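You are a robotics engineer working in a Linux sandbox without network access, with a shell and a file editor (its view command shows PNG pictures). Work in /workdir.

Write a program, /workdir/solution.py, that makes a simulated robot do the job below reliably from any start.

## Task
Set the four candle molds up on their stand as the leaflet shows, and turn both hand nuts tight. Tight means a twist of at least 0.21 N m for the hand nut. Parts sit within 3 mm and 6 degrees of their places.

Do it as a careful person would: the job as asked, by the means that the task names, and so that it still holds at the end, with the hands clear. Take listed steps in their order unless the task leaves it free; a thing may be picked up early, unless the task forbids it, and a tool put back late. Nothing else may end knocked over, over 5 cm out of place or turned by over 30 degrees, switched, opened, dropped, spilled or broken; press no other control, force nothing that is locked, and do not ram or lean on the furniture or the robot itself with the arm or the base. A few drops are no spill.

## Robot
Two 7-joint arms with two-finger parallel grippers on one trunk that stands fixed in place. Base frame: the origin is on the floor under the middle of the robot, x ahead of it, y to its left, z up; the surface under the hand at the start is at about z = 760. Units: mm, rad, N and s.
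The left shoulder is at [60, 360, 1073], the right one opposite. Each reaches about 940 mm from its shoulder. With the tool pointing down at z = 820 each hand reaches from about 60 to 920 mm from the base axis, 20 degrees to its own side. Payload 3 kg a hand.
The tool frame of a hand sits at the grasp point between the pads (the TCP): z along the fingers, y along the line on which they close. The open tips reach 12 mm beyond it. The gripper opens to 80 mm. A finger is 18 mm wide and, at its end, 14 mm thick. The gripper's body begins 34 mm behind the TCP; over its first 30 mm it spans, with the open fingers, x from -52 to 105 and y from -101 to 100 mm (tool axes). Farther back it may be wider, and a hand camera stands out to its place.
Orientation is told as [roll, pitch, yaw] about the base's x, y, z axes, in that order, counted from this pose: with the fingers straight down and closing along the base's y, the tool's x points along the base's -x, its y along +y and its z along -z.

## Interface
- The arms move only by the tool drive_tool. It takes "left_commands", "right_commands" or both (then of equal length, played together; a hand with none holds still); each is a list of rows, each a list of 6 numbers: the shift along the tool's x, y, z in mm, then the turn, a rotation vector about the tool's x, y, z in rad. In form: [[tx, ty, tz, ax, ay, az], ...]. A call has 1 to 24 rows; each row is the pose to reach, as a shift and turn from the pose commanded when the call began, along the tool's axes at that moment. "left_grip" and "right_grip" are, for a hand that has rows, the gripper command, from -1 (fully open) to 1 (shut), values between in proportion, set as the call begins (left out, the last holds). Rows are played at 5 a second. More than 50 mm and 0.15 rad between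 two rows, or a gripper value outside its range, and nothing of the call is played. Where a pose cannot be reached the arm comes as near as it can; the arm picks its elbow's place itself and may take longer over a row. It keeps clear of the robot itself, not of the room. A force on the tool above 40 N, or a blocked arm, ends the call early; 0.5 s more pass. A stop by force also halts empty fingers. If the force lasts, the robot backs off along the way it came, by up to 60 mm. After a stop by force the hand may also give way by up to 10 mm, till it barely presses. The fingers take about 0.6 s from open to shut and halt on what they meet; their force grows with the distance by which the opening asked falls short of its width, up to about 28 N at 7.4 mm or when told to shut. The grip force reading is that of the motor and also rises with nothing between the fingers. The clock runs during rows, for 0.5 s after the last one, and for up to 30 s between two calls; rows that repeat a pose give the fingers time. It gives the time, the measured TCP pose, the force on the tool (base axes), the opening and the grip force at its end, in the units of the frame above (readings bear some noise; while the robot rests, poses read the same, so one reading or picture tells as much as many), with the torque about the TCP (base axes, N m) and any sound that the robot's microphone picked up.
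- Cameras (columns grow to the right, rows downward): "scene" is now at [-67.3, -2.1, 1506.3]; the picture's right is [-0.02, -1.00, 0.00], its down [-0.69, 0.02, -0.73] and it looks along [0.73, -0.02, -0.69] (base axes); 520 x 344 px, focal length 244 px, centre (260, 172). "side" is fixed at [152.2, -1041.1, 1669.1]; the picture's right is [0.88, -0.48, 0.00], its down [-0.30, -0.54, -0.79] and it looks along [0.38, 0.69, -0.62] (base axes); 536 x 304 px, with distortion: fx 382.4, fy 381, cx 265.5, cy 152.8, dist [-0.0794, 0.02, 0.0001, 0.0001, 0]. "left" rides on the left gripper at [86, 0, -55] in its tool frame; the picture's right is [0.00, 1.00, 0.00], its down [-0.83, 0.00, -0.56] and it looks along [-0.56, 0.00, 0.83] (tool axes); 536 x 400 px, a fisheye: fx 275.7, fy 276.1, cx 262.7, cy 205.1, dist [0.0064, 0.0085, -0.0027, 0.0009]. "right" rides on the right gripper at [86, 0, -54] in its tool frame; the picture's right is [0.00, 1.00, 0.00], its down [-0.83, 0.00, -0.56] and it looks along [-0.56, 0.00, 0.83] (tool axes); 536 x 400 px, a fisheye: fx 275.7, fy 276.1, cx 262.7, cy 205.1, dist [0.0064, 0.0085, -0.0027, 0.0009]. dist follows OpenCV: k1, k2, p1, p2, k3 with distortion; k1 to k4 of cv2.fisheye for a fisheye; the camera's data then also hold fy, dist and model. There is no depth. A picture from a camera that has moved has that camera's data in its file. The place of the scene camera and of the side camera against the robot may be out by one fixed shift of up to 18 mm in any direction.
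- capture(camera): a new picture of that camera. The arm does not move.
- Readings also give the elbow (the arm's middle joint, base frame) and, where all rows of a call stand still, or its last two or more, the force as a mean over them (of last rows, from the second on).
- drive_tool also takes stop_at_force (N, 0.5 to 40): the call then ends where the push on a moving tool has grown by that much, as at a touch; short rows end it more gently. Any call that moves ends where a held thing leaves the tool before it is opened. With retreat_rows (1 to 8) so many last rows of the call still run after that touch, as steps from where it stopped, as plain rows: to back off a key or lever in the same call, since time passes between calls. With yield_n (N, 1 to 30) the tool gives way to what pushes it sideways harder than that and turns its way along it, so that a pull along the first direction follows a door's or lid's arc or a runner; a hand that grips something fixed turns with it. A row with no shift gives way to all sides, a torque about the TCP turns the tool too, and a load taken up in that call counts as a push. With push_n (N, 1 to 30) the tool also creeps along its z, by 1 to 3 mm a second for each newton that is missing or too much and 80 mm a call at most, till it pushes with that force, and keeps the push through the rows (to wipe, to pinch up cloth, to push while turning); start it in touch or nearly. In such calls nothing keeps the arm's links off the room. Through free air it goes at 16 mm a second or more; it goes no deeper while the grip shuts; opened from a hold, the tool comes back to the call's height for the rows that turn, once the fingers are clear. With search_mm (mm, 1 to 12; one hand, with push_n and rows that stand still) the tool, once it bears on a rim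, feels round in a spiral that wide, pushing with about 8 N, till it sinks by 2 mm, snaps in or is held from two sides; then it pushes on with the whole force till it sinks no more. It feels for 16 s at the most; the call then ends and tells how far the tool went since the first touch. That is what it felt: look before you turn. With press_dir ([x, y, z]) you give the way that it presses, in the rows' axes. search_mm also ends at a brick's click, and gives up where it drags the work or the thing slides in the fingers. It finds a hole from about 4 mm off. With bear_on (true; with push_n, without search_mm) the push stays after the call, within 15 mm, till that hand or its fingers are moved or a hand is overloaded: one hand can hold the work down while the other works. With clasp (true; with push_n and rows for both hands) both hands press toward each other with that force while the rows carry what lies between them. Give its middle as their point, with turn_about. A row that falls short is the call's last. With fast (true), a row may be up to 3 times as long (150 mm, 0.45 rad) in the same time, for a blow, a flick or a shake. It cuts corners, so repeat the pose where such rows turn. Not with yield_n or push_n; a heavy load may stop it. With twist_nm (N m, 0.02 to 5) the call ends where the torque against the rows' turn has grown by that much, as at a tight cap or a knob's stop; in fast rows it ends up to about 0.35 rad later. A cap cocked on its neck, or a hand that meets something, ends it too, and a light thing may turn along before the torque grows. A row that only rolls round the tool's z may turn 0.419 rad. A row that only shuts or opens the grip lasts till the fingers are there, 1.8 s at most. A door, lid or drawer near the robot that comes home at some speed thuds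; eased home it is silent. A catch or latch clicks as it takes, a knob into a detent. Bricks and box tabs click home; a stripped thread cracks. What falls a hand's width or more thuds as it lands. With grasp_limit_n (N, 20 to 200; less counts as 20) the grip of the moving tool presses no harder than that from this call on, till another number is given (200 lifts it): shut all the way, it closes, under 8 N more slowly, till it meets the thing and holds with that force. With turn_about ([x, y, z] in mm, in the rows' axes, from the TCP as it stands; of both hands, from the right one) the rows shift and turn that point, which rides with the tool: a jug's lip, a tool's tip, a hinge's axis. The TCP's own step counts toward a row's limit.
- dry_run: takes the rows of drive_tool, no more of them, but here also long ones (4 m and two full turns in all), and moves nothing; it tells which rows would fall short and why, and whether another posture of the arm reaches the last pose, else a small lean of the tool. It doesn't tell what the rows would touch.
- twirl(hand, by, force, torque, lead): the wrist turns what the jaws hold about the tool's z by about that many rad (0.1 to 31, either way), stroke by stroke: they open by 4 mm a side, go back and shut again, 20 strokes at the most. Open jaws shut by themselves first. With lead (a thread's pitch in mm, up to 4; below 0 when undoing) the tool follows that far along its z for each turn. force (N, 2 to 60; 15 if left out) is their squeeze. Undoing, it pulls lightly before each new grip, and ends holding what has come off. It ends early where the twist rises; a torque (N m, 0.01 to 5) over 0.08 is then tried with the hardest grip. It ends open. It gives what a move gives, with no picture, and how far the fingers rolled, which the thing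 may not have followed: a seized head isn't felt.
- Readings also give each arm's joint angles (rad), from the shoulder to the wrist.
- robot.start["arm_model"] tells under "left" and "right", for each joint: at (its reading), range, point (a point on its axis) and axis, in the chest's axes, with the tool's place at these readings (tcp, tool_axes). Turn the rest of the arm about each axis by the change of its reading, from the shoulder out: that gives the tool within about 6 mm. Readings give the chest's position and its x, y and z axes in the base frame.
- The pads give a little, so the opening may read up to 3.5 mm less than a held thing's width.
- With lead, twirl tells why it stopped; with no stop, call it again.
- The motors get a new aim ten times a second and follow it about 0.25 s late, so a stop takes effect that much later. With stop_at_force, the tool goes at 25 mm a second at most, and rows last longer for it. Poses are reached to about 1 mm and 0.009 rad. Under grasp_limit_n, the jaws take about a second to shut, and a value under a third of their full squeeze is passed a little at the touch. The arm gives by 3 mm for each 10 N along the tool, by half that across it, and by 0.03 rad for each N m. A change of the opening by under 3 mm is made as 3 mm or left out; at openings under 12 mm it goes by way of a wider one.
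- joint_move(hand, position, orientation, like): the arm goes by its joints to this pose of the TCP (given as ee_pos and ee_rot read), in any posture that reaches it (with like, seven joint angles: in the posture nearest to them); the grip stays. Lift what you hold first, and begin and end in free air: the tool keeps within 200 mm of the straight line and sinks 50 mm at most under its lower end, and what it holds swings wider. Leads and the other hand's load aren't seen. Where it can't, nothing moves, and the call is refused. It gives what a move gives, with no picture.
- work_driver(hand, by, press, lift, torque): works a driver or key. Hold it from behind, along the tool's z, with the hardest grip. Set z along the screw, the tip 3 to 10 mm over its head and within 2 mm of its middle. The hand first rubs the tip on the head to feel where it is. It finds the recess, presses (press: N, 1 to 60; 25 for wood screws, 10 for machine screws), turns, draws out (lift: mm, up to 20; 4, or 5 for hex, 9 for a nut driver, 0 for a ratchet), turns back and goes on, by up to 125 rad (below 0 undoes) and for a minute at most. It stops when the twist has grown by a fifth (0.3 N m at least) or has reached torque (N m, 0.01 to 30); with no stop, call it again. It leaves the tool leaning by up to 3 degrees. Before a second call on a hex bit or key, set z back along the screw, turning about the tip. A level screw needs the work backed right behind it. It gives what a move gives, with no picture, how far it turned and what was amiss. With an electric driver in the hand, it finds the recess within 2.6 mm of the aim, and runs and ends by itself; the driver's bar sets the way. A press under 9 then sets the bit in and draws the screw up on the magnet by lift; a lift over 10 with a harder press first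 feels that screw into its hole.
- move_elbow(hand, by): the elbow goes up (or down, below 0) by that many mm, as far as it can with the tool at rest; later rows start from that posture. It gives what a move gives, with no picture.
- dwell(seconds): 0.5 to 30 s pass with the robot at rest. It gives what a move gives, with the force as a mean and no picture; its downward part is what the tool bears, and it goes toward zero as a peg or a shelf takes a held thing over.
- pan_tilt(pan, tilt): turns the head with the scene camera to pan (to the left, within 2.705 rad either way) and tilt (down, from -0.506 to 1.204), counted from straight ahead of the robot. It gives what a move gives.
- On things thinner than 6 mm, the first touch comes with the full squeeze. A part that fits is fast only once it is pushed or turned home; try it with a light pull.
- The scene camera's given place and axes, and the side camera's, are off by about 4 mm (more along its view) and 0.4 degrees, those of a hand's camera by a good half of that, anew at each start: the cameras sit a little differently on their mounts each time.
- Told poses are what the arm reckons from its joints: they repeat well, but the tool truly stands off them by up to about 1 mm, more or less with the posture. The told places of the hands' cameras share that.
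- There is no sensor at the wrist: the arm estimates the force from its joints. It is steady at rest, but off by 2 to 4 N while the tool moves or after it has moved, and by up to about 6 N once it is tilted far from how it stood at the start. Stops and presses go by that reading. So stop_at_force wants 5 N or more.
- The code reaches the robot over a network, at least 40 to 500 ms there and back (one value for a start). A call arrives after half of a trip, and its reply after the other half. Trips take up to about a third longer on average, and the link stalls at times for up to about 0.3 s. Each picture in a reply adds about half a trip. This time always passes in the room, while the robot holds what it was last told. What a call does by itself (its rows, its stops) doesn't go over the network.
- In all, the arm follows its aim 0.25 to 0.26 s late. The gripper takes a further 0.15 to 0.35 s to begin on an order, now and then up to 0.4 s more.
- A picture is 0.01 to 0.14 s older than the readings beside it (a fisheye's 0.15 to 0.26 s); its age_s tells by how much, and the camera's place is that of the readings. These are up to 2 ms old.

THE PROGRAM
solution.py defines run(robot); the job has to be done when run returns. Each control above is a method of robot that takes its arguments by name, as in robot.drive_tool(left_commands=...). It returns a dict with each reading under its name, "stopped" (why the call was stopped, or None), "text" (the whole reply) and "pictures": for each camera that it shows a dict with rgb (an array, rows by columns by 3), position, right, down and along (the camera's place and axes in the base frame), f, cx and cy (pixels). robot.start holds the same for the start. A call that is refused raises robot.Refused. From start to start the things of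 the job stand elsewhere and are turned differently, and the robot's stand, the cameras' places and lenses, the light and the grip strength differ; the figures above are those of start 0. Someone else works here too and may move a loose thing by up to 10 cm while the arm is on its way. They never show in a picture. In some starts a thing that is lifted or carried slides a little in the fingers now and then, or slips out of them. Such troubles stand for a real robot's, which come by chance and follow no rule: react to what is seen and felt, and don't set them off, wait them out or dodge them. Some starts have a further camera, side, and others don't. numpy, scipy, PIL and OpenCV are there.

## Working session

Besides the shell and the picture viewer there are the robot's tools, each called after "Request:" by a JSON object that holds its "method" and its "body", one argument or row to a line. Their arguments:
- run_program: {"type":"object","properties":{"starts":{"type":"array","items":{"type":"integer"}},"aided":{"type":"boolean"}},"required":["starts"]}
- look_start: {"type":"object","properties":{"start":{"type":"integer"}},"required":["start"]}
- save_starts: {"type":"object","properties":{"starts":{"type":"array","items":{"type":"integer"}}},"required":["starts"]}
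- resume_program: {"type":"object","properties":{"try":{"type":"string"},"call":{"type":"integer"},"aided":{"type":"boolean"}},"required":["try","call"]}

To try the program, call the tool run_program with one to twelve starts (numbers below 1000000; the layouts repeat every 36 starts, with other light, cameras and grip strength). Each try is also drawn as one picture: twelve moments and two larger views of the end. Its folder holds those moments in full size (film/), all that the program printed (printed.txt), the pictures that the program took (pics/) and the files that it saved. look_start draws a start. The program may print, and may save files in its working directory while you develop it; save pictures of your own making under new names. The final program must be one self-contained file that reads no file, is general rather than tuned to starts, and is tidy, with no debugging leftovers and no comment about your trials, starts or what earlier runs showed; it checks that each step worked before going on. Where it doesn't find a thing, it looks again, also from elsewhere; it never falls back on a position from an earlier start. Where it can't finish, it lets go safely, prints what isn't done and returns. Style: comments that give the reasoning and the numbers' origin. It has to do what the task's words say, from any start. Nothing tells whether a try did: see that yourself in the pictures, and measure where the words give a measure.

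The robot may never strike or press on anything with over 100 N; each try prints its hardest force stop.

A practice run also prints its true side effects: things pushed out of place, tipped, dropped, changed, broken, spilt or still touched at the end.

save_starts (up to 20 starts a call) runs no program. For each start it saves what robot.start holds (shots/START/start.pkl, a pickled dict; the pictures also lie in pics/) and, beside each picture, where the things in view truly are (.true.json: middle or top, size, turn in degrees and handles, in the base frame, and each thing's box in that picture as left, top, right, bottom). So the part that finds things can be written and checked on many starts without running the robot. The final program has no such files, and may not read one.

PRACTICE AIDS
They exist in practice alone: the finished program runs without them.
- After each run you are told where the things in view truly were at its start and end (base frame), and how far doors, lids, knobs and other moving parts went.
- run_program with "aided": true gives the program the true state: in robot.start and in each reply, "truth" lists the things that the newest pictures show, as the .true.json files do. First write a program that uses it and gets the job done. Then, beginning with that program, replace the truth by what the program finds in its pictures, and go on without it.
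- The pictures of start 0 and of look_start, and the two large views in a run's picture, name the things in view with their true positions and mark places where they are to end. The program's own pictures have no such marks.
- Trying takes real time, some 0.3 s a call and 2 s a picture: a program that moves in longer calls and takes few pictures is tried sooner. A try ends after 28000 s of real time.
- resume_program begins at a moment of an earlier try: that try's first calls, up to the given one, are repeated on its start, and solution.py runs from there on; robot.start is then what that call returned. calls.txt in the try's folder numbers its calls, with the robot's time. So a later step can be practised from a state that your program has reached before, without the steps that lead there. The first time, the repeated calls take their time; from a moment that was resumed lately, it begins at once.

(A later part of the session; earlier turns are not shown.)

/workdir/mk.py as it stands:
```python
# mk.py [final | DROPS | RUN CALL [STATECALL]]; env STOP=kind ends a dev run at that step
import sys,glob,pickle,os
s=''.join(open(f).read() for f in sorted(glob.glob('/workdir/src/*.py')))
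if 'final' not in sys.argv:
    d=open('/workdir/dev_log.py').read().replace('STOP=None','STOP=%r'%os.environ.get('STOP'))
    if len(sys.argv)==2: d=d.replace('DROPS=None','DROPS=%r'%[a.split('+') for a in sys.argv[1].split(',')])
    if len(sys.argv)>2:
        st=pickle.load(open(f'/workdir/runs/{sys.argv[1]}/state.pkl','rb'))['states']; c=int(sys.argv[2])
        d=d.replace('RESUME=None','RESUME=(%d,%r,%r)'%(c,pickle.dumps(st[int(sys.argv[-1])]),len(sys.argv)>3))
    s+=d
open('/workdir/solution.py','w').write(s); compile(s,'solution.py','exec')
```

```bash
cd /workdir && cat src/a_geom.py && cat measure_pins.py
```

```text
"""Sets four candle molds up on their stand and turns both hand nuts tight.

The leaflet's order is plugs, wick pins, tubes, clamp bar, hand nuts. Everything is found with
the two hand cameras, by fitting a model's outline to their pictures. Each part is measured
before the grasp, in the fingers and in its place, and is set down by touch. After any trouble
the hand is emptied, the desk is looked over anew, and the job goes on from what is seen.
"""
import copy

import cv2
import numpy as np
from scipy import ndimage
from scipy.spatial import cKDTree
from scipy.spatial.transform import Rotation

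# ---------------------------------------------------------------------------
# Sizes of the kit in mm, measured in close pictures of the hand cameras.
# Every part has its origin at the middle of its foot; long parts lie along y.
# ---------------------------------------------------------------------------
DESK_Z = 760.0              # as the task gives it; the board's fit refines it
BOARD = (165.0, 365.0, 12.0)
BLOCK, BLOCK_AT = (43.0, 47.5, 28.0), (95.0, -242.5, 12.0)    # the pins' block, fixed on it
BLOCK_HOLES = [(x, y, 4.0) for x in (-25, 25) for y in (-27.5, 27.5)]    # their floors
BASE = (45.0, 160.0, 18.0)  # the stand's base: half width, half length, height
BASE_FEET = 5.0
RING_Y = (96.0, 32.0, -32.0, -96.0)
RING_IN, RING_OUT, RING_TOP = 20.6, 24.0, 26.2
STUD_Y = (140.0, -140.0)
STUD_SHOULDER, STUD_TOP = 110.0, 138.0
FOOT_R, FLANGE_R, FLANGE_FOOT, FLANGE_H = 19.1, 20.0, 2.2, 14.0
SPIGOT_R, SPIGOT_H, PLUG_TOP_R, PLUG_H = 15.2, 22.0, 13.7, 25.0
FUNNEL_R = 4.2
TUBE_R, BORE_R, TUBE_H = 18.0, 15.5, 80.0
ROD_R, KNOB_R, KNOB_FOOT, PIN_H = 1.8, 6.5, 106.0, 122.0
BAR = (24.0, 158.0, 10.0)
POUR_R, STUD_HOLE_R = 12.0, 4.3
NUT_FLAT, NUT_H, NUT_HOLE_R, BOSS_R, BOSS_H = 15.0, 17.0, 4.1, 9.0, 5.2

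X, Y, Z = np.eye(3)


def unit(v):
    return v / (np.linalg.norm(v, axis=-1, keepdims=True) + 1e-12)


def turn(vector):
    return Rotation.from_rotvec(vector).as_matrix()


def rot_z(degrees):
    return turn(np.radians(degrees) * Z)


def turn_of(matrix):
    return Rotation.from_matrix(matrix).as_rotvec()


def wrap(degrees, period=360.0):
    return (degrees + period / 2) % period - period / 2


class Frame:
    """A place and its axes (the columns of R)."""

    def __init__(self, p=(0, 0, 0), R=None):
        self.p = np.array(p, float)
        self.R = np.eye(3) if R is None else np.array(R, float)

    def __matmul__(self, other):
        return Frame(self.out(other.p), self.R @ other.R)

    def inv(self):
        return Frame(-self.p @ self.R, self.R.T)

    def out(self, points):
        return np.asarray(points, float) @ self.R.T + self.p

    def into(self, points):
        return (np.asarray(points, float) - self.p) @ self.R

    def moved(self, shift=(0, 0, 0), spin=(0, 0, 0)):
        return Frame(self.p + shift, turn(np.array(spin, float)) @ self.R)

    @property
    def yaw(self):
        return np.degrees(np.arctan2(-self.R[0, 1], self.R[1, 1]))

    @property
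    def tilt(self):
        return np.degrees(np.arccos(np.clip(self.R[2, 2], -1, 1)))


class Solid:
    """A box, or a cylinder along z, by its middle and half sizes."""

    def __init__(self, middle, half, rounded=False):
        self.middle, self.half = np.array(middle, float), np.array(half, float)
        self.rounded = rounded

    def distance(self, points):
        q = np.abs(points - self.middle)
        if self.rounded:
            q = np.stack([np.hypot(q[..., 0], q[..., 1]), q[..., 2]], -1) - self.half[1:]
        else:
            q = q - self.half
        return np.sqrt((np.maximum(q, 0) ** 2).sum(-1)) + np.minimum(q.max(-1), 0)

    def hides(self, points, eye, grow):
        """Which points have this solid, grown by so many mm, between them and the eye."""
        o, d, half = points - self.middle, eye - points + 1e-9, self.half + grow
        a, b = (-half - o) / d, (half - o) / d
        near, far = np.minimum(a, b).max(-1), np.maximum(a, b).min(-1)
        if self.rounded:
            dd = (d[:, :2] ** 2).sum(-1)
            mid = -(o[:, :2] * d[:, :2]).sum(-1) / dd
            room = mid ** 2 - ((o[:, :2] ** 2).sum(-1) - half[0] ** 2) / dd
            root = np.sqrt(np.maximum(room, 0))
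            near = np.maximum(near, mid - root)
            far = np.where(room > 0, np.minimum(far, mid + root), -1)
        return np.maximum(near, 0) < np.minimum(far, 1)

    def skin(self, step):
        """Points on the surface, about a step apart."""
        axes = [np.linspace(-h, h, int(np.ceil(2 * h / step)) + 1) for h in self.half]
        if self.rounded:
            r = self.half[0]
            a = np.linspace(0, 2 * np.pi, max(6, int(2 * np.pi * r / step)), endpoint=False)
            rim = np.stack([np.cos(a), np.sin(a), 0 * a], -1) * r
            points = [rim + z * Z for z in axes[2]] + [rim[::2] / 2 + self.half[2] * Z]
            return np.vstack(points) + self.middle
        grid = np.stack(np.meshgrid(*axes), -1).reshape(-1, 3)
        return grid[(np.abs(grid) > self.half - 1e-6).any(-1)] + self.middle


def box(x0, x1, y0, y1, z0, z1):
    low, high = np.array([x0, y0, z0], float), np.array([x1, y1, z1], float)
    return Solid((low + high) / 2, np.abs(high - low) / 2)


def slab(size):
    return box(-size[0], size[0], -size[1], size[1], 0, size[2])


def cylinder(r, z0, z1, y=0.0):
    return Solid((0, y, (z0 + z1) / 2), (r, r, abs(z1 - z0) / 2), True)


SOLIDS = {
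    "stand": [slab(BASE)]
    + [cylinder(5, BASE[2], STUD_SHOULDER, y) for y in STUD_Y]
    + [cylinder(4, STUD_SHOULDER, STUD_TOP, y) for y in STUD_Y]
    + [cylinder(RING_OUT, BASE[2], RING_TOP, y) for y in RING_Y],
    "plug": [cylinder(FLANGE_R, FLANGE_FOOT, FLANGE_H), cylinder(FOOT_R, 0, FLANGE_FOOT),
             cylinder(SPIGOT_R, FLANGE_H, SPIGOT_H), cylinder(PLUG_TOP_R, SPIGOT_H, PLUG_H)],
    "tube": [cylinder(TUBE_R, 0, TUBE_H)],
    "pin": [cylinder(ROD_R, 0, KNOB_FOOT), cylinder(KNOB_R, KNOB_FOOT, PIN_H)],
    "bar": [slab(BAR)],
    "nut": [cylinder(BOSS_R, 0, BOSS_H), cylinder(NUT_FLAT, BOSS_H, NUT_H)],
    "block": [slab(BLOCK)],
    "board": [slab(BOARD)] + [box(-104, -36, y - 5, y + 5, 0, 24) for y in (-65, 65)],  # bar rests
}
HEIGHT = {"stand": BASE[2], "plug": PLUG_H, "tube": TUBE_H, "pin": PIN_H, "bar": BAR[2],
          "nut": NUT_H, "block": BLOCK[2], "board": BOARD[2]}


def part_skin(kind, frame, step):
    return frame.out(np.vstack([solid.skin(step) for solid in SOLIDS[kind]]))


def hand_solids(gap):
    """The hand in its tool frame, as the other hand's camera shows it."""
    g = gap / 2
    solids = [box(-22, 22, -103, 103, -60, -34), box(-29, 29, -103, 103, -100, -60),
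              box(-52, -29, -16, 16, -83, -47),      # the box opposite the camera
              box(74, 108, -13, 13, -82, -47),       # the camera
              box(29, 80, -6, 6, -96, -66),          # its bracket
              cylinder(46, -270, -100), box(-33, 33, -92, 92, -152, -100)]
    for s in (-1, 1):                                # a finger slants out behind its pad
        solids += [box(-9, 9, s * g, s * (g + 14.5), -5, 12),
                   box(-10, 10, s * (g + 6), s * (g + 20), -13, -5),
                   box(-10.5, 10.5, s * (g + 2), s * (g + 26), -34, -13)]
    return solids
"""Sets four candle molds up on their stand and turns both hand nuts tight.

The leaflet's order is plugs, wick pins, tubes, clamp bar, hand nuts. Everything is found with
the two hand cameras, by fitting a model's outline to their pictures. Each part is measured
before the grasp, in the fingers and in its place, and is set down by touch. After any trouble
the hand is emptied, the desk is looked over anew, and the job goes on from what is seen.
"""
import copy

import cv2
import numpy as np
from scipy import ndimage
from scipy.spatial import cKDTree
from scipy.spatial.transform import Rotation

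# ---------------------------------------------------------------------------
# Sizes of the kit in mm, measured in close pictures of the hand cameras.
# Every part has its origin at the middle of its foot; long parts lie along y.
# ---------------------------------------------------------------------------
DESK_Z = 760.0              # as the task gives it; the board's fit refines it
BOARD = (165.0, 365.0, 12.0)
BLOCK, BLOCK_AT = (43.0, 47.5, 28.0), (95.0, -242.5, 12.0)    # the pins' block, fixed on it
BLOCK_HOLES = [(x, y, 4.0) for x in (-25, 25) for y in (-27.5, 27.5)]    # their floors
BASE = (45.0, 160.0, 18.0)  # the stand's base: half width, half length, height
BASE_FEET = 5.0
RING_Y = (96.0, 32.0, -32.0, -96.0)
RING_IN, RING_OUT, RING_TOP = 20.6, 24.0, 26.2
STUD_Y = (140.0, -140.0)
STUD_SHOULDER, STUD_TOP = 110.0, 138.0
FOOT_R, FLANGE_R, FLANGE_FOOT, FLANGE_H = 19.1, 20.0, 2.2, 14.0
SPIGOT_R, SPIGOT_H, PLUG_TOP_R, PLUG_H = 15.2, 22.0, 13.7, 25.0
FUNNEL_R = 4.2
TUBE_R, BORE_R, TUBE_H = 18.0, 15.5, 80.0
ROD_R, KNOB_R, KNOB_FOOT, PIN_H = 1.8, 6.5, 106.0, 122.0
BAR = (24.0, 158.0, 10.0)
POUR_R, STUD_HOLE_R = 12.0, 4.3
NUT_FLAT, NUT_H, NUT_HOLE_R, BOSS_R, BOSS_H = 15.0, 17.0, 4.1, 9.0, 5.2

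X, Y, Z = np.eye(3)


def unit(v):
    return v / (np.linalg.norm(v, axis=-1, keepdims=True) + 1e-12)


def turn(vector):
    return Rotation.from_rotvec(vector).as_matrix()


def rot_z(degrees):
    return turn(np.radians(degrees) * Z)


def turn_of(matrix):
    return Rotation.from_matrix(matrix).as_rotvec()


def wrap(degrees, period=360.0):
    return (degrees + period / 2) % period - period / 2


class Frame:
    """A place and its axes (the columns of R)."""

    def __init__(self, p=(0, 0, 0), R=None):
        self.p = np.array(p, float)
        self.R = np.eye(3) if R is None else np.array(R, float)

    def __matmul__(self, other):
        return Frame(self.out(other.p), self.R @ other.R)

    def inv(self):
        return Frame(-self.p @ self.R, self.R.T)

    def out(self, points):
        return np.asarray(points, float) @ self.R.T + self.p

    def into(self, points):
        return (np.asarray(points, float) - self.p) @ self.R

    def moved(self, shift=(0, 0, 0), spin=(0, 0, 0)):
        return Frame(self.p + shift, turn(np.array(spin, float)) @ self.R)

    @property
    def yaw(self):
        return np.degrees(np.arctan2(-self.R[0, 1], self.R[1, 1]))

    @property
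    def tilt(self):
        return np.degrees(np.arccos(np.clip(self.R[2, 2], -1, 1)))


class Solid:
    """A box, or a cylinder along z, by its middle and half sizes."""

    def __init__(self, middle, half, rounded=False):
        self.middle, self.half = np.array(middle, float), np.array(half, float)
        self.rounded = rounded

    def distance(self, points):
        q = np.abs(points - self.middle)
        if self.rounded:
            q = np.stack([np.hypot(q[..., 0], q[..., 1]), q[..., 2]], -1) - self.half[1:]
        else:
            q = q - self.half
        return np.sqrt((np.maximum(q, 0) ** 2).sum(-1)) + np.minimum(q.max(-1), 0)

    def hides(self, points, eye, grow):
        """Which points have this solid, grown by so many mm, between them and the eye."""
        o, d, half = points - self.middle, eye - points + 1e-9, self.half + grow
        a, b = (-half - o) / d, (half - o) / d
        near, far = np.minimum(a, b).max(-1), np.maximum(a, b).min(-1)
        if self.rounded:
            dd = (d[:, :2] ** 2).sum(-1)
            mid = -(o[:, :2] * d[:, :2]).sum(-1) / dd
            room = mid ** 2 - ((o[:, :2] ** 2).sum(-1) - half[0] ** 2) / dd
            root = np.sqrt(np.maximum(room, 0))
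            near = np.maximum(near, mid - root)
            far = np.where(room > 0, np.minimum(far, mid + root), -1)
        return np.maximum(near, 0) < np.minimum(far, 1)

    def skin(self, step):
        """Points on the surface, about a step apart."""
        axes = [np.linspace(-h, h, int(np.ceil(2 * h / step)) + 1) for h in self.half]
        if self.rounded:
            r = self.half[0]
            a = np.linspace(0, 2 * np.pi, max(6, int(2 * np.pi * r / step)), endpoint=False)
            rim = np.stack([np.cos(a), np.sin(a), 0 * a], -1) * r
            points = [rim + z * Z for z in axes[2]] + [rim[::2] / 2 + self.half[2] * Z]
            return np.vstack(points) + self.middle
        grid = np.stack(np.meshgrid(*axes), -1).reshape(-1, 3)
        return grid[(np.abs(grid) > self.half - 1e-6).any(-1)] + self.middle


def box(x0, x1, y0, y1, z0, z1):
    low, high = np.array([x0, y0, z0], float), np.array([x1, y1, z1], float)
    return Solid((low + high) / 2, np.abs(high - low) / 2)


def slab(size):
    return box(-size[0], size[0], -size[1], size[1], 0, size[2])


def cylinder(r, z0, z1, y=0.0):
    return Solid((0, y, (z0 + z1) / 2), (r, r, abs(z1 - z0) / 2), True)


SOLIDS = {
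    "stand": [slab(BASE)]
    + [cylinder(5, BASE[2], STUD_SHOULDER, y) for y in STUD_Y]
    + [cylinder(4, STUD_SHOULDER, STUD_TOP, y) for y in STUD_Y]
    + [cylinder(RING_OUT, BASE[2], RING_TOP, y) for y in RING_Y],
    "plug": [cylinder(FLANGE_R, FLANGE_FOOT, FLANGE_H), cylinder(FOOT_R, 0, FLANGE_FOOT),
             cylinder(SPIGOT_R, FLANGE_H, SPIGOT_H), cylinder(PLUG_TOP_R, SPIGOT_H, PLUG_H)],
    "tube": [cylinder(TUBE_R, 0, TUBE_H)],
    "pin": [cylinder(ROD_R, 0, KNOB_FOOT), cylinder(KNOB_R, KNOB_FOOT, PIN_H)],
    "bar": [slab(BAR)],
    "nut": [cylinder(BOSS_R, 0, BOSS_H), cylinder(NUT_FLAT, BOSS_H, NUT_H)],
    "block": [slab(BLOCK)],
    "board": [slab(BOARD)] + [box(-104, -36, y - 5, y + 5, 0, 24) for y in (-65, 65)],  # bar rests
}
HEIGHT = {"stand": BASE[2], "plug": PLUG_H, "tube": TUBE_H, "pin": PIN_H, "bar": BAR[2],
          "nut": NUT_H, "block": BLOCK[2], "board": BOARD[2]}


def part_skin(kind, frame, step):
    return frame.out(np.vstack([solid.skin(step) for solid in SOLIDS[kind]]))


def hand_solids(gap):
    """The hand in its tool frame, as the other hand's camera shows it."""
    g = gap / 2
    solids = [box(-22, 22, -103, 103, -60, -34), box(-29, 29, -103, 103, -100, -60),
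              box(-52, -29, -16, 16, -83, -47),      # the box opposite the camera
              box(74, 108, -13, 13, -82, -47),       # the camera
              box(29, 80, -6, 6, -96, -66),          # its bracket
              cylinder(46, -270, -100), box(-33, 33, -92, 92, -152, -100)]
    for s in (-1, 1):                                # a finger slants out behind its pad
        solids += [box(-9, 9, s * g, s * (g + 14.5), -5, 12),
                   box(-10, 10, s * (g + 6), s * (g + 20), -13, -5),
                   box(-10.5, 10.5, s * (g + 2), s * (g + 26), -34, -13)]
    return solids


# ---------------------------------------------------------------------------
# Pictures, and fitting a part's outline to them
# ---------------------------------------------------------------------------
class View:
    """A picture of a hand's fisheye camera, with the hand's pose when it was taken."""

    def __init__(self, picture, tool, gap, mount):
        self.rgb = picture["rgb"].astype(np.float32)
        u, _, v = np.linalg.svd(np.array([picture["right"], picture["down"], picture["along"]]).T)
< truncated lines 376-1619 >
...nd.feel(pose.moved(25 * Z), pose, force=10):
            raise Trouble(f"the fingers met something on the way to a {part.kind}")
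        if np.linalg.norm(measure().p - pose.p) > 3:
            raise Trouble(f"a {part.kind} has shifted between the fingers")
        hand.grip(0)
        # The pads draw the part into their middle plane.
        held = hand.pose.inv() @ part.frame
        axis = held.R[:, 2]
        held = Frame(held.p * [1, 0, 1], turn(swing_to(axis, unit(axis * [1, 0, 1]))) @ held.R)
        self.load = Part(part.kind, held, part.hole)
        self.load.moves, self.taken_from, self.taken_as = part.moves, part.frame, held
        scene.loose.remove(part)
        self.check_grip()
        hand.move(pose.moved(30 * Z), step=15)

    def holding(self, seat, pose, height):
        """The tool's pose, near the given one, that holds the load upright over a seat."""
        R = pose.R @ self.load.frame.R
        R = turn(swing_to(R[:, 2], Z)) @ R
        if self.load.kind == "bar":
            R = rot_z(wrap(seat.yaw - Frame(R=R).yaw, 180)) @ R
        return Frame(seat.p + height * Z, R) @ self.load.frame.inv()

    def insert(self, y, pose):
        """Sets the load into its place. Where it meets a rim, it looks again and tries beside."""
        hand, scene, kind = self.hand, self.scene, self.load.kind
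        depth = MOUTH[kind] - SEAT[kind]

        def at(height, nudge=(0, 0)):
            across = rot_z(pose.yaw) @ (*nudge, 0)
            return self.holding(scene.seat(kind, y).moved(across), pose, height)

        def measure(view):
            in_hand = [(kind, view.tool @ self.load.frame)]
            scene.follow_stand([view], in_hand)
            if kind in ("pin", "tube"):
                scene.see_placed([view], "plug", y, in_hand)

        def height():
            self.check_grip()
            return (hand.pose @ self.load.frame).p[2] - scene.seat(kind, y).p[2]

        # The load is measured high up: near its place, shadows and mirrorings bend its outline.
        # The bar would hide the stand, so it waits beside it.
        over = self.aloft(self.holding(self.taken_from, pose, 0) if kind == "bar" else at(0))
        for nudge in NUDGES * PLAY[kind]:
            self.fly(over)
            view = hand.look()
            self.see_load(view)
            measure(view)
            self.fly(at(RACK_TOP + 8 - SEAT[kind] if kind in ("tube", "bar") else depth + 8))
            if kind == "tube" and hand.feel(at(depth + 8), force=8):
                raise Trouble("the tube met something on its way over the pin")
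            if kind != "bar":
                measure(hand.look())
            start = height()
            hand.feel(at(start - 3, nudge), at(-4, nudge), force=6)
            for force in (12, 18):      # past the rim, but wedged
                if 0.8 < height() < depth - 0.5:
                    hand.feel(hand.aim.moved(-12 * Z), force=force)
            if height() < 0.4 * depth:
                return
            hand.move(hand.aim.moved((start - height()) * Z), step=15)
        raise Trouble(f"the {kind} does not go into its place")

    def let_go(self):
        self.hand.grip(WIDTH[self.load.kind] + 8)
        self.load = None
        self.hand.move(self.hand.aim.moved(40 * Z), step=20)

    def lower(self, pose):
        """Lowers the load till it touches down under this pose, and lets it go."""
        low = part_skin(self.load.kind, pose @ self.load.frame, 4.0)[:, 2].min()
        pose = pose.moved((self.scene.stand.p[2] - low) * Z)
        self.fly(pose.moved(22 * Z))
        self.check_grip()
        self.hand.feel(pose.moved(-5 * Z), force=5)
        self.let_go()

    def set_aside(self, pose):
        """Stands the load on the board, and finds it again when it is free."""
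        scene, load = self.scene, self.load
        self.lower(pose)
        spot = Frame((*Part(load.kind, pose @ load.frame).middle[:2], scene.stand.p[2]))
        starts = [start.moved((dx, dy, 0)) for start in resting_poses(load.kind, spot, False)
                  for dx, dy in ((0, 0), (6, 0), (-6, 0), (0, 6), (0, -6))]
        found = best_pose([self.hand.look()], load.kind, starts, scene.things())
        if found.score < 0.7:
            raise Trouble(f"the {load.kind} does not stand where it was set down")
        scene.loose.append(Part(load.kind, Frame((*found.frame.p[:2], spot.p[2]), found.frame.R)))
        scene.loose[-1].moves = load.moves + 1

    def ways_down(self, seats):
        """The ways onto these seats for the load, leaning in the fingers as it does now."""
        axis = self.load.frame.R[:, 2]
        lean = np.degrees(np.arctan2(-axis[0], -axis[2]))
        return self.puts([self.hand], self.load.kind, seats, [lean])

    def carry(self, kind):
        """Takes a part of this kind to the stand, or moves one that helps toward that."""
        move = self.next_move(kind)
        if move is None:
            self.push_clear(kind)
            raise Trouble(f"no {kind} was found that a hand can take to the stand")
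        scene, y = self.scene, move.place
        self.use(move.hand)
        self.take(move)
        if y is None:
            return self.set_aside(move.put)
        try:
            self.insert(y, move.put)
        except Trouble as trouble:      # with the part still in hand, the stand may have moved
            self.check_grip()
            print("Trying again:", trouble)
            self.find_stand()
            ways = self.ways_down({y: scene.seat(kind, y) for y in scene.open_places(kind)})
            if not ways:
                raise
            _, _, y, _, pose = ways[0]
            self.insert(y, pose)
        self.let_go()
        if kind == "plug" and not self.in_place(kind, y):
            self.press_home(y)
        self.check_place(kind, y)

    def press_home(self, y):
        """Presses a plug that sits cocked in its ring down with the shut fingertips."""
        hand, start, skin = self.hand, self.hand.aim, hand_skin(0)
        tips = start.out(skin[skin[:, 2] > 11])
        edge = tips[tips[:, 2] < tips[:, 2].min() + 1].mean(0)
        pose = start.moved(self.scene.seat("plug", y).out(PLUG_H * Z) - edge)
        hand.grip(0)
        hand.feel(pose.moved(15 * Z), pose.moved(-4 * Z), force=10)
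        hand.move(start, step=15)
        hand.grip(WIDTH["plug"] + OPEN_BY)

    def push_clear(self, kind):
        """The last resort for a part that has fallen where no grasp fits."""
        pushes = [push for part in self.scene.loose if part.kind == kind
                  for push in self.pushes(part)]
        if pushes:
            _, hand, start, shift = min(pushes, key=lambda push: push[0])
            self.use(hand)
            hand.grip(0)
            self.fly(start.moved(40 * Z))
            if not hand.feel(start, force=8):
                hand.feel(start.moved(shift), force=8)
            hand.move(hand.aim.moved(40 * Z - 5 * unit(shift)), step=15)

    def in_place(self, kind, y):
        view = self.hand.look()
        self.scene.placed.pop((kind, y), None)
        self.scene.follow_stand([view], [(kind, self.scene.seat(kind, y))])
        return self.scene.see_placed([view], kind, y)

    def check_place(self, kind, y):
        if not self.in_place(kind, y):
            raise Trouble(f"the {kind} is not seen in its place")

    def twirl(self, by, twist):
        """Turns the nut between the fingers; tells whether the twist rose that high."""
        hand = self.hand
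        while by > 1:
            reply = self.robot.twirl(hand=hand.side, by=float(min(by, 31)), force=20, torque=twist,
                                     lead=PITCH)
            hand.read(reply)
            hand.aim = hand.pose
            if hand.stopped:
                return "torque" in hand.stopped
            by -= max(reply["fingers rolled"], 1)
        return False

    def ways_to_stud(self, y):
        return self.puts((self.right, self.left), "nut", {y: self.scene.seat("nut", y)},
                         leans_for("nut", True), ("nut", y))

    def draw_stand_near(self):
        """Pulls the rack by its bar toward the robot, till upright hands about reach both studs.

        They stand at the end of the arms' reach, and a hard grip on a nut can shift the stand.
        """
        scene, hands = self.scene, (self.right, self.left)
        studs = scene.stand.out([(0, y, STUD_TOP + 10) for y in STUD_Y])
        short = -np.maximum(*(hand.slack(studs, -Z) for hand in hands)).min()
        ways = self.puts(hands, "bar", {0.0: scene.seat("bar", 0.0)}, LEANS, ("bar", 0.0))
        if short < 0 or not ways:
            raise Trouble("no hand reaches a stud")
        _, hand, _, _, pose = ways[0]
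        grip = scene.seat("bar", 0.0).inv() @ pose
        self.use(hand)
        self.fly(pose.moved(RISE["bar"] * Z))
        hand.grip(WIDTH["bar"] + OPEN_BY)
        self.check_place("bar", 0.0)
        pose = scene.stand @ scene.placed["bar", 0.0] @ grip
        if hand.feel(pose.moved(25 * Z), pose, force=10):
            raise Trouble("the fingers met something on the way to the bar")
        hand.grip(0)
        try:      # 2 mm of lift keeps the stand from wedging under the hand as it tips
            hand.feel(pose.moved(2 * Z), pose.moved(2 * Z - short * X), force=15)
        finally:
            hand.grip(WIDTH["bar"] + OPEN_BY)
        hand.move(hand.aim.moved(RISE["bar"] * Z), step=15)
        self.find_stand()

    def turn_nut(self, y, tight):
        """Turns a nut tight, or only runs it down to about a millimetre over the bar."""
        scene = self.scene

        def seat():
            return scene.stand @ Frame((0, y, scene.placed["nut", y].p[2]))

        ways = self.ways_to_stud(y)
        if not ways:
            raise Trouble("no hand reaches a nut on its stud")
        _, hand, _, _, pose = ways[0]
        grip, done = scene.seat("nut", y).inv() @ pose, False
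        self.use(hand)
        for twist in TWISTS + (None,):
            self.fly((seat() @ grip).moved(RISE["nut"] * Z))
            hand.grip(WIDTH["nut"] + OPEN_BY)
            self.check_place("nut", y)
            over = scene.placed["nut", y].p[2] - NUT_DOWN
            if over < 2 and (done or not tight):
                return
            if twist is None:
                raise Trouble("a nut does not come down tight")
            if hand.feel((seat() @ grip).moved(20 * Z), seat() @ grip, force=10):
                raise Trouble("the fingers met something on the way to a nut")
            done = self.twirl((over + (3 if tight else -1)) / PITCH * 2 * np.pi, twist)
            hand.move(hand.aim.moved(RISE["nut"] * Z), step=15)

    def free_hand(self):
        """Gets the hand up and empty. A bar goes back on its rests, the rest to a free spot."""
        hand = self.hand
        try:
            self.fly(self.aloft(hand.aim))
        except Trouble:      # the way straight up is barred: rise toward the shoulder
            hand.move(self.aloft(hand.aim.moved(80 * unit(hand.shoulder - hand.aim.p))))
        if self.load and hand.gap > 5:
            seats = [self.taken_from] if self.load.kind == "bar" else self.free_spots(
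                Clutter(self.scene.things()), hand.aim.p)
            ways = self.ways_down(dict(enumerate(seats)))
            as_held = hand.aim.moved(seats[0].p - (hand.aim @ self.load.frame).p)
            self.lower(ways[0][-1] if ways else hand.within(as_held, 5))
        self.load = None

    def do_next(self):
        step = self.scene.step()
        if step in ("nut", None) and not all(self.ways_to_stud(y) for y in STUD_Y):
            self.draw_stand_near()
        if step:
            self.carry(step)
        else:
            self.turn_nut(*self.nut_turns[0])
            self.nut_turns.pop(0)

    def stage(self):
        return len(self.scene.placed), len(self.nut_turns)

    def work(self):
        """After any trouble the hand is emptied and the whole desk is looked over anew."""
        troubles, lost = [], True
        while self.nut_turns and troubles.count(self.stage()) < MAX_TROUBLES:
            try:
                if lost:
                    self.free_hand()
                    self.survey()
                    lost = False
                self.do_next()
            except (Trouble, self.robot.Refused) as trouble:
                print("Looking again:", trouble)
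                troubles, lost = troubles + [self.stage()], True
        try:
            self.free_hand()
            self.park()
        except (Trouble, self.robot.Refused) as trouble:
            print("The hand is not parked:", trouble)
        undone = [f"{len(self.scene.open_places(kind))} {kind}(s) not in place" for kind in STEPS
                  if self.scene.open_places(kind)] + ["the nuts not tight"] * bool(self.nut_turns)
        print("Not done: " + ", ".join(undone) if undone else "Done.")


def run(robot):
    Job(robot).work()


def run(robot):
    j = Job(robot); j.hand = j.right; sc = j.scene
    for kind in ("plug", "tube", "bar"):
        for y in STEPS[kind]:
            sc.placed[kind, y] = Frame((0, y, SEAT[kind]))
    j.hand.grip(80); j.find_stand()
    views = [j.look_from(sc.stand.out((dx, y, 185)), yaw, lean) for dx, y, yaw, lean in
             ((-40, -130, 0, 0), (-10, -150, 70, 0), (0, -110, 150, -20), (-40, -64, 0, 10), (-10, -80, 70, 0), (0, -40, 150, -20),
              (-10, -10, 70, 0), (0, 30, 150, -25), (-40, 0, 0, 10), (-20, 60, 70, -10), (-40, 64, 0, 0), (-50, 130, 0, -5),
              (-40, 130, -50, -5), (-20, 50, -50, 0), (-20, -30, -50, 0), (-20, -110, -50, 0))]
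    f = fit(views, "stand", sc.stand, freedom((6, 6, 4), (0, 0, 2)), sc.things("stand"), (8, 6, 4, 2.5, 2, 2), mount=Frame())
    sc.stand = f.frame
    for v in views:
        v.eye = v.told @ f.mount
    print("stand", f.frame.p.round(1), round(f.frame.yaw, 2), round(f.score, 2))
    nuts = []
    for y in STUD_Y:
        near = nearest_views(views, sc.stand.out((0, y, 137)), 6)
        n = max((fit(near, "nut", sc.stand @ Frame((0, y, NUT_DOWN), rot_z(a)), freedom((2, 2, 2), (0, 0, 12)), sc.things(), (6, 4, 2.5, 2))
                 for a in (0, 15, 30)), key=lambda n: n.merit)
        nuts.append(sc.stand.into(n.frame.p) - [0, y, NUT_DOWN]); print("nut", y, nuts[-1].round(2), round(n.score, 2))
    for y in RING_Y:
        near = nearest_views(views, sc.stand.out((0, y, 137)), 8)
        sc.see_placed(near, "plug", y); plug = sc.placed["plug", y].p - [0, y, SEAT["plug"]]
        pin = leaning_pin(near, sc.seat("pin", y), sc.things())
        rel = sc.stand.inv() @ pin.frame; mid = rel.out(61 * Z)[:2] - [0, y]
        bias = (nuts[1] + (nuts[0] - nuts[1]) * (y + 140) / 280)[:2] * (84.5 - 18) / (132 - 18)
        print(y, "plug", plug[:2].round(2), "middle", mid.round(2), "%.2f; by the nuts %.2f; tilt %.2f score %.2f" % (
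            np.linalg.norm(mid), np.linalg.norm(mid - bias), rel.tilt, pin.score))
    j.park()
```

```bash
cd /workdir && cat src/f_scene.py && cat src/c_hand.py
```

```text
# ---------------------------------------------------------------------------
# What lies where
# ---------------------------------------------------------------------------
# The leaflet's steps in their order, with each part's places along the stand.
STEPS = {"plug": RING_Y, "pin": RING_Y, "tube": RING_Y, "bar": (0.0,), "nut": STUD_Y}
# Heights of a part's foot on the stand: where it first meets its place, and where it is home.
# A plug stands in its ring, a pin sinks 21 mm into the plug, a tube rests on the plug's flange
# and the bar on the tubes; a nut slides 7 mm onto its stud and is screwed down onto the bar.
MOUTH = {"plug": RING_TOP, "pin": 44.5, "tube": 44.5, "bar": STUD_TOP, "nut": STUD_TOP}
SEAT = {"plug": 19.5, "pin": 23.5, "tube": 33.5, "bar": 113.5, "nut": 131.0}
NUT_DOWN = SEAT["bar"] + BAR[2]
RACK_TOP = SEAT["pin"] + PIN_H
SPIN = {"nut": 10, "bar": 2}     # degrees that a fit may turn what is not round


class Part:
    """A loose part. A pin in the block knows its hole; moves counts its being set aside."""

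    def __init__(self, kind, frame, hole=None):
        self.kind, self.frame, self.hole, self.moves = kind, frame, hole, 0

    @property
    def middle(self):
        return self.frame.out(HEIGHT[self.kind] / 2 * Z)


def leaning_pin(views, foot, others):
    """A pin in a hole about 22 mm deep. It leans by 2.5 degrees, any way."""
    leans = [0 * X] + [np.radians(2.5) * rot_z(a) @ X for a in range(0, 360, 60)]
    fits = [fit(views, "pin", foot.moved(spin=lean), freedom((0.3, 0.3, 0.3), (2, 2, 0)), others,
                pivot=11) for lean in leans]
    return max(fits, key=lambda f: f.merit)


class Scene:
    def __init__(self):
        self.stand = self.board = self.block = None
        self.loose = []
        self.placed = {}      # (kind, place): the part's frame on the stand

    def things(self, *but):
        """All that is known, as (kind, frame), less the given parts, places or fixtures."""
        things = {"board": ("board", self.board), "block": ("block", self.block),
                  "stand": ("stand", self.stand)}
        things.update({key: (key[0], self.stand @ frame) for key, frame in self.placed.items()})
        things.update({part: (part.kind, part.frame) for part in self.loose})
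        return [thing for key, thing in things.items() if key not in but and thing[1] is not None]

    def open_places(self, kind):
        return [y for y in STEPS[kind] if (kind, y) not in self.placed]

    def step(self):
        """The kind of part whose turn it is, or None when all are on the stand."""
        return next((kind for kind in STEPS if self.open_places(kind)), None)

    def missing(self, kind):
        return len(self.open_places(kind)) - sum(part.kind == kind for part in self.loose)

    def seat(self, kind, y):
        """Pins and tubes go by their plug, which has 0.6 mm of play in its ring."""
        on_plug = kind in ("pin", "tube")
        xy = self.placed["plug", y].p[:2] if on_plug else (0, y)
        return self.stand @ Frame((*xy, SEAT[kind]))

    def find_stand(self, views):
        starts = spots(views, "stand", DESK_Z + BOARD[2], 2)
        starts += [self.stand] if self.stand is not None else []
        fits = [best_pose(views, "stand", [start],
                          [(kind, start @ frame) for (kind, _), frame in self.placed.items()])
                for start in starts]
        best = max(fits, key=lambda f: f.merit, default=None)
        if best is not None and best.score > 0.55:
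            self.stand = best.frame
            return True
        return False

    def find_board(self, views):
        starts = [start.moved(-BOARD[2] * Z) for start in spots(views, "board", self.stand.p[2], 1)]
        found = best_pose(views, "board", starts, self.things("board"))
        if found is None or found.score < 0.4:
            raise Trouble("the board was not found")
        self.board = found.frame
        block = self.board @ Frame(BLOCK_AT)
        self.block = best_pose(nearest_views(views, block.p), "block", [block], []).frame

    def unclaimed(self, margin, raised):
        """The cells of the search that are clear of known parts, on the desk or else on wood."""
        cells = self.board.into(GRID + self.stand.p[2] * Z)
        free = (SOLIDS["board"][0].distance(cells) < 150) & (cells[..., 0] > DESK_EDGE)
        free &= LEAFLET[1].distance(LEAFLET[0].into(cells)) > 0
        wood = np.zeros_like(free)
        for kind, frame in self.things("board"):
            level = GRID + frame.out(HEIGHT[kind] / 2 * Z)[2] * Z
            gap = SOLIDS[kind][0].distance(frame.into(level))
            if kind == "stand" or raised and kind in ("bar", "block"):
                wood |= gap < 0
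            elif kind != "pin":
                free &= gap > margin
        return free & (wood == raised)

    def has_room(self, kind, frame, mm):
        """A real part rests on something and reaches into nothing, give or take so many mm."""
        skin = part_skin(kind, frame, 5.0)
        gaps = [(solid.distance(other.into(skin)).min(), other_kind == "stand" and solid.rounded)
                for other_kind, other in self.things() for solid in SOLIDS[other_kind]]
        gaps.append((skin[:, 2].min() - self.board.p[2], False))
        known = [Part(*thing).middle for thing in self.things()]
        return (min(gaps)[0] < mm and all(gap > -mm or hollow for gap, hollow in gaps)
                and all(np.linalg.norm(other - Part(kind, frame).middle) > 12 for other in known))

    def claim(self, kind, frame):
        if self.has_room(kind, frame, 4):
            self.loose.append(Part(kind, frame))

    def search(self, views, kind, raised):
        """Lists the parts of a kind that are plain to see, and gives back the doubtful ones.

        Raised, it looks for dropped ones on the stand, the bar and the block, all about 20 mm high.
        """
        if kind == "pin" and not raised:
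            for hole in map(Frame, BLOCK_HOLES):
                foot = self.block @ hole
                found = leaning_pin(nearest_views(views, foot.p + 80 * Z), foot, self.things())
                if found.score > 0.6 and self.missing(kind) > 0:
                    self.loose.append(Part(kind, found.frame, hole))
        if self.missing(kind) == 0:
            return []
        candidates, free = [], self.unclaimed(0.35 * WIDTH[kind], raised)
        floor = self.stand.p[2] + 20 * raised
        for sign in (sign for sign in SIGNS if sign.endswith(kind)):
            for spot in spots(views, sign, floor, self.missing(kind) + 4, free):
                if kind != "nut" or all(np.linalg.norm(spot.p - c[1].p) > 6 for c in candidates):
                    near = nearest_views(views, spot.p + SIGNS[sign][0] * Z, 4)
                    candidates.append((sign, spot, near))
        fits = {}
        for tipped in (False, True):
            for i, (sign, spot, near) in enumerate(candidates):
                if self.missing(kind) > 0 and not (i in fits and fits[i].score > 0.85):
                    found = best_pose(near, kind, resting_poses(sign, spot, tipped), self.things())
                    if found and (i not in fits or found.merit > fits[i].merit):
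                        fits[i] = found
                    if i in fits and fits[i].score > (0.75 if tipped else 0.85):
                        if fits[i].frame.tilt < 1:
                            self.claim(kind, fits[i].frame)
        return sorted((f for f in fits.values() if f.score > 0.35), key=lambda f: -f.score)

    def follow(self, part, views):
        """Measures a loose part anew as the hand nears it."""
        others, spin = self.things(part), SPIN.get(part.kind, 0)
        if part.hole is not None:
            self.block = fit(views, "block", self.block, freedom((2, 2, 0.5), (0, 0, 1)),
                             self.things("block")).frame
            found = leaning_pin(views, self.block @ part.hole, self.things(part))
        elif part.frame.tilt < 1:
            found = fit(views, part.kind, part.frame, freedom((5, 5, 0.7), (0, 0, spin)), others,
                        (9, 6, 4, 2.5, 2))
        else:
            free = freedom((1.5, 1.5, 1.5), (3, 3, spin), part.frame.R)
            found = fit(views, part.kind, part.frame, free, others)
        now = fit(views[-1:], part.kind, found.frame, freedom((0.5, 0.5, 0.5)), others, (3, 2))
        if now.refutes(0.4) or np.linalg.norm(found.frame.p - part.frame.p) > 10:
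            raise Trouble(f"a {part.kind} is not where it was seen")
        part.frame = found.frame

    def follow_stand(self, views, in_hand):
        """Measures the stand anew: it is loose, and a push of 3 N shifts it."""
        found = fit(views, "stand", self.stand, freedom((4, 4, 0.3), (0, 0, 1.5)),
                    self.things("stand") + in_hand, (9, 6, 4, 2.5, 2))
        if found.refutes(0.45):
            raise Trouble("the stand is not where it was seen")
        self.stand = found.frame

    def see_placed(self, views, kind, y, in_hand=()):
        """Tells whether a part is at its place on the stand, and keeps its pose if so."""
        seat, others = self.seat(kind, y), self.things((kind, y)) + list(in_hand)
        if kind == "pin":
            found = leaning_pin(views, seat, others)
        elif kind == "nut":       # at any turn, and anywhere down its thread
            found = max((fit(views, kind, seat.moved(-down * Z, spin * Z),
                             freedom((0.3, 0.3, 2), (0, 0, 12)), others, (6, 4, 2.5, 2))
                         for down in (1, 6) for spin in np.radians((0, 15, 30))),
                        key=lambda f: f.merit)
            seat = seat.moved(np.clip(found.frame.p[2] - seat.p[2], -8, 0) * Z)
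        else:                     # a tube that was pressed on may lean a little with its plug
            spin = (1, 1, 0) if kind == "tube" else (0, 0, SPIN.get(kind, 0))
            found = fit(views, kind, seat, freedom((0.7, 0.7, 0.7), spin), others, (6, 4, 2.5, 2),
                        pivot=0)
        least = 0.7 if kind == "plug" else 0.55      # a cocked plug still shows half its outline
        there = found.score > least and np.linalg.norm(found.frame.p - seat.p) < 3
        if there:
            self.placed[kind, y] = self.stand.inv() @ found.frame
        return there

    def see_stuck(self, views, kind, y):
        """Lists a part that has caught on the rim of its place as loose, to be set in again."""
        depth = MOUTH[kind] - SEAT[kind]
        starts = [self.seat(kind, y).moved(share * depth * Z, 0.02 * X) for share in (0.5, 1)]
        found = best_pose(views, kind, starts, self.things())
        if found.score > 0.7 and found.count > 40 and found.frame.tilt < 15:
            self.loose.append(Part(kind, found.frame))


# ---------------------------------------------------------------------------
# The arms
# ---------------------------------------------------------------------------
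DOWN = np.diag([-1.0, 1.0, -1.0])   # the tool's axes with the fingers straight down
UPPER_ARM, FOREARM = 326.6, 392.8   # from the arm's model in robot.start
STRETCH = UPPER_ARM + FOREARM - 6   # the most that is asked from shoulder to wrist
ROW_MM, ROW_RAD = 40.0, 0.13        # a little under what a row may take


class Trouble(Exception):
    """A step did not work; the text says what was seen or felt."""


def tool_axes(yaw, lean=0.0):
    """A lean below 0 tips the hand about its closing line so that the camera rides high."""
    return rot_z(yaw) @ turn(-np.radians(lean) * Y) @ DOWN


def swing_to(a, b):
    """The shortest turn that takes direction a to direction b."""
    axis = np.cross(a, b)
    return unit(axis) * np.arctan2(np.linalg.norm(axis), a @ b)


class Hand:
    """One arm. Rows count from the commanded pose, which no reading gives: aim tracks it."""

    def __init__(self, robot, side):
        self.robot, self.side = robot, side
        self.sign = 1 if side == "left" else -1
        self.shoulder = np.array(robot.start["chest position"]) + [60, 360 * self.sign, 0]
        self.mount, self.bias, self.sightings = Frame(), np.zeros(3), []
        self.shunned = []     # poses that the arm did not get to, or not away from
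        self.fence = None     # the y beyond which the parked other hand is in the way
        self.wall = np.inf    # the y of a wall on the left
        self.read(robot.start)
        self.aim = self.pose

    def read(self, reply):
        angles = Rotation.from_euler("xyz", reply[self.side + "_ee_rot"])
        self.reading = Frame(reply[self.side + "_ee_pos"], angles.as_matrix() @ DOWN)
        self.pose = self.reading.moved(self.bias)
        self.gap = reply[self.side + "_finger_gap"]
        self.stopped, self.said = reply["stopped"], reply["text"]
        self.fell_short = "out of reach" in self.said

    def wrist(self, p, z):
        """The wrist's middle: 207 mm behind the TCP and 88 mm across, toward the shoulder."""
        back = p - 207 * z
        to_shoulder = self.shoulder - back
        return back + 88 * unit(to_shoulder - z * (to_shoulder * z).sum(-1, keepdims=True))

    def slack(self, p, z):
        """How many mm of reach are left at this TCP with the fingers along z."""
        return STRETCH - np.linalg.norm(self.wrist(p, z) - self.shoulder, axis=-1)

    def within(self, frame, spare):
        """The pose, drawn toward the shoulder if it leaves less reach than that."""
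        for _ in range(3):
            inward = unit((self.shoulder - self.wrist(frame.p, frame.R[:, 2])) * [1, 1, 0])
            frame = frame.moved(max(0.0, spare - self.slack(frame.p, frame.R[:, 2])) * inward)
        return frame

    def forearm(self, p, z):
        """The direction from the elbow to the wrist, with the elbow on top."""
        line = self.wrist(p, z) - self.shoulder
        span = np.linalg.norm(line, axis=-1, keepdims=True)
        along, up = line / span, unit(Z - line * line[..., 2:] / span ** 2)
        ahead = (span ** 2 + FOREARM ** 2 - UPPER_ARM ** 2) / (2 * span)
        return unit(ahead * along - np.sqrt(np.maximum(FOREARM ** 2 - ahead ** 2, 0)) * up)

    def roll(self, p, R):
        """Degrees from the middle of the last joint's range."""
        x, y = ((self.forearm(p, R[..., 2]) * R[..., i]).sum(-1) for i in (0, 1))
        return wrap(np.degrees(np.arctan2(-y, -x)) + 45 * self.sign)

    def overbent(self, p, z):
        """The wrist bends back by 33 degrees at most, and the forearm's crank takes 12 of them."""
        forearm = self.forearm(p, z)
        return (z * unit(Z - forearm * forearm[..., 2:])).sum(-1) > np.sin(np.radians(18))

    def split(self, frame):
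        """A pose's yaw, counted so that the last joint stays in range, and its lean."""
        lean = swing_to(-Z, frame.R[:, 2])
        yaw = Frame(R=turn(-lean) @ frame.R @ DOWN).yaw
        about = self.roll(frame.p, frame.R) - self.roll(frame.p, DOWN)
        return about + wrap(yaw - about), lean @ rot_z(yaw)

    def route(self, start, goal, step):
        """Poses from start to goal. Yaw and lean change apart, so a held part stays upright."""
        (yaw0, lean0), (yaw1, lean1) = self.split(start), self.split(goal)
        least = min(self.slack(f.p, f.R[:, 2]) for f in (start, goal)) - 3
        sweep = np.linalg.norm((goal.p - start.p)[:2]) + 3 * abs(yaw1 - yaw0)
        count = max(1, int(np.ceil(np.linalg.norm(goal.p - start.p) / step)))
        while True:
            poses = []
            for t in np.arange(count + 1) / count:
                R = rot_z(yaw0 + t * (yaw1 - yaw0)) @ turn(lean0 + t * (lean1 - lean0)) @ DOWN
                # A stretched arm stalls, so a wide sweep bows inward to leave 30 mm of reach.
                spare = min(30, least + 0.3 * sweep * min(t, 1 - t))
                poses.append(self.within(Frame(start.p + t * (goal.p - start.p), R), spare))
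            if all(np.linalg.norm(b.p - a.p) < step + 5
                   and np.linalg.norm(turn_of(a.R.T @ b.R)) < ROW_RAD
                   for a, b in zip(poses, poses[1:])):
                return poses[1:]
            count += 1

    def play(self, poses, **options):
        for i in range(0, len(poses), 24):
            steps = [self.aim.inv() @ pose for pose in poses[i:i + 24]]
            rows = [np.r_[s.p, turn_of(s.R)].tolist() for s in steps]
            self.read(self.robot.drive_tool(**{self.side + "_commands": rows}, **options))
            if self.stopped or self.fell_short:      # either makes the pose reached the aim
                self.aim = self.pose
                return
            self.aim = self.aim @ steps[-1]

    def check_arrival(self, goal):
        if self.stopped or np.linalg.norm(self.pose.p - goal.p) > 8:
            self.aim = self.pose
            self.shunned += [goal, self.pose] * (self.gap > 5)    # unless a lost load stopped it
            raise Trouble(f"the {self.side} arm did not get to its goal: "
                          f"{self.stopped or 'it is out of reach'}")

    def move(self, *goals, step=ROW_MM):
        """Goes through free air. The arm lags 0.25 s, so it rests two rows at each corner."""
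        legs = zip((self.aim,) + goals, goals)
        self.play([pose for a, b in legs for pose in self.route(a, b, step) + [b] * 2])
        self.check_arrival(goals[-1])

    def feel(self, *goals, force):
        """Goes slowly through the goals; tells whether a touch of that force ended it."""
        legs = zip((self.aim,) + goals, goals)
        poses = [pose for a, b in legs for pose in self.route(a, b, 4.5)]
        self.play(poses + poses[-1:] * 2, stop_at_force=force)
        if self.fell_short:
            self.check_arrival(goals[-1])
        if not self.stopped and np.linalg.norm(self.pose.p - self.aim.p) > 3:
            self.play([self.pose] * 2)      # held up with no stop: do not stay pressing
            return True
        return bool(self.stopped)

    def grip(self, gap):
        self.play([self.aim] * 3, **{self.side + "_grip": float(np.clip(1 - gap / 40, -1, 1))})

    def look(self):
        """A picture. The camera's told place is steadier than the TCP's, so it sets the aim.

        The two readings differ by the camera's seat and by a fixed shift of up to 1 mm.
        """
        picture = self.robot.capture(camera=self.side)["pictures"][self.side]
        view = View(picture, self.pose, self.gap, self.mount)
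        self.sightings.append((self.reading, view.told))
        rows = [np.hstack([tcp.R, np.eye(3)]) for tcp, _ in self.sightings] + [0.3 * np.eye(6)[3:]]
        shifts = [eye.p - tcp.p for tcp, eye in self.sightings] + [np.zeros(3)]
        seat, self.bias = np.split(np.linalg.lstsq(np.vstack(rows), np.hstack(shifts))[0], 2)
        axes = Rotation.from_matrix([tcp.R.T @ eye.R for tcp, eye in self.sightings]).mean()
        self.aim = self.pose = view.tool = view.told @ Frame(seat, axes.as_matrix()).inv()
        return view
```

```bash
cd /workdir && python3 mk.py final && cp solution.py final_037.py && cp -r src src_037 && awk 'length>100' solution.py | wc -l && wc -l solution.py && diff final_031.py solution.py; python3 -m pyflakes solution.py 2>&1 | head; grep -n "truth\|open(\|pickle\|imwrite" solution.py; cat t43.py | head -40
```

```text
0
1724 solution.py
1652c1652
<         grip, done = scene.seat("nut", y).inv() @ pose, False
---
>         grip, done, down = scene.seat("nut", y).inv() @ pose, False, NUT_DOWN
1658,1659c1658,1663
<             over = scene.placed["nut", y].p[2] - NUT_DOWN
<             if over < 2 and (done or not tight):
---
>             # A nut has 7.5 mm to go at the most. What is measured beyond that is the view's
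>             # error, and would have a nut that is only to be run down press on the bar.
>             height = scene.placed["nut", y].p[2]
>             down = max(down, height - (SEAT["nut"] - NUT_DOWN))
>             over = height - down
>             if over < 2.5 and (done or not tight):
python3.13: No module named pyflakes
import numpy as np
# end truth as reported: plugs, pins, tubes, bar, nuts (x, y); heights were 804, 857, 846, 891, 904-905 throughout
D={
216:([828,-169,811,22,822,-105,816,-41],[811,20,817,-42,829,-169,821,-107],[828,-169,817,-40,811,22,822,-105],[818,-72],[805,66,831,-213]),
221:([798,-128,797,-63,798,-191,797,-255],[797,-65,798,-125,798,-193,797,-253],[798,-63,798,-191,796,-255,797,-128],[797,-160],[798,-299,797,-19]),
226:([799,-306,799,-115,799,-178,799,-242],[798,-117,799,-304,799,-181,800,-240],[799,-307,800,-179,800,-242,799,-114],[798,-210],[798,-71,798,-351]),
231:([798,-128,797,-64,799,-191,800,-256],[798,-66,798,-130,800,-191,800,-256],[799,-192,798,-63,799,-256,799,-128],[798,-161],[799,-300,796,-20]),
233:([797,-29,798,33,797,-94,797,-158],[799,32,797,-31,797,-156,797,-96],[798,-94,796,-157,799,33,797,-29],[797,-61],[796,-202,798,78]),
238:([794,-63,798,-255,796,-192,795,-127],[793,-65,795,-129,794,-193,799,-253],[795,-127,796,-191,798,-255,794,-62],[794,-159],[798,-299,791,-19]),
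241:([799,-91,800,-156,799,36,799,-29],[797,34,799,-89,802,-154,797,-28],[801,-156,799,36,800,-92,800,-29],[798,-59],[798,80,799,-200]),
243:([799,-256,796,-64,799,-192,798,-128],[796,-66,798,-130,800,-190,800,-254],[800,-256,796,-64,799,-192,799,-128],[797,-159],[800,-300,795,-20]),
245:([794,-63,799,-255,798,-190,797,-126],[796,-63,798,-124,800,-189,800,-253],[794,-63,798,-255,798,-191,797,-126],[795,-159],[800,-299,793,-19]),
248:([801,-78,801,-14,801,-143,801,-206],[803,-17,800,-76,801,-141,800,-204],[802,-15,801,-142,800,-206,802,-79],[800,-109],[800,-250,801,30]),
250:([798,-78,799,-14,798,-141,798,-205],[800,-16,797,-80,796,-204,798,-139],[799,-14,798,-142,798,-205,798,-78],[797,-109],[798,30,797,-250]),
251:([797,-242,798,-306,797,-178,797,-114],[797,-116,798,-303,797,-176,798,-240],[798,-114,799,-305,797,-178,798,-242],[796,-209],[799,-350,796,-70])}
R=[-96,-32,32,96]
for s,d in D.items():
    P=[np.array(sorted(np.reshape(a,(-1,2)).tolist(),key=lambda p:p[1]),float) for a in d]
    A=np.vstack([P[0],P[2]]); t=np.array(R*2,float); c=A.mean(0); u=(A-c).T@t; u/=np.linalg.norm(u)
    print(s,' '.join('%s %.1f'%(n,np.linalg.norm(p-(c+np.outer(y,u)),axis=1).max()) for n,p,y in zip(('plug','pin','tube','bar','nut'),P,(R,R,R,[0],[-140,140]))))
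M=[]
for s,d in D.items():
    P=[np.array(sorted(np.reshape(a,(-1,2)).tolist(),key=lambda p:p[1]),float) for a in d]
    M+=list(np.linalg.norm(P[1]-(P[0]+P[2])/2,axis=1))
M=np.sort(M); print(M.round(1)); print(M[M>1.3].mean(),M[M>1.3].std())
```

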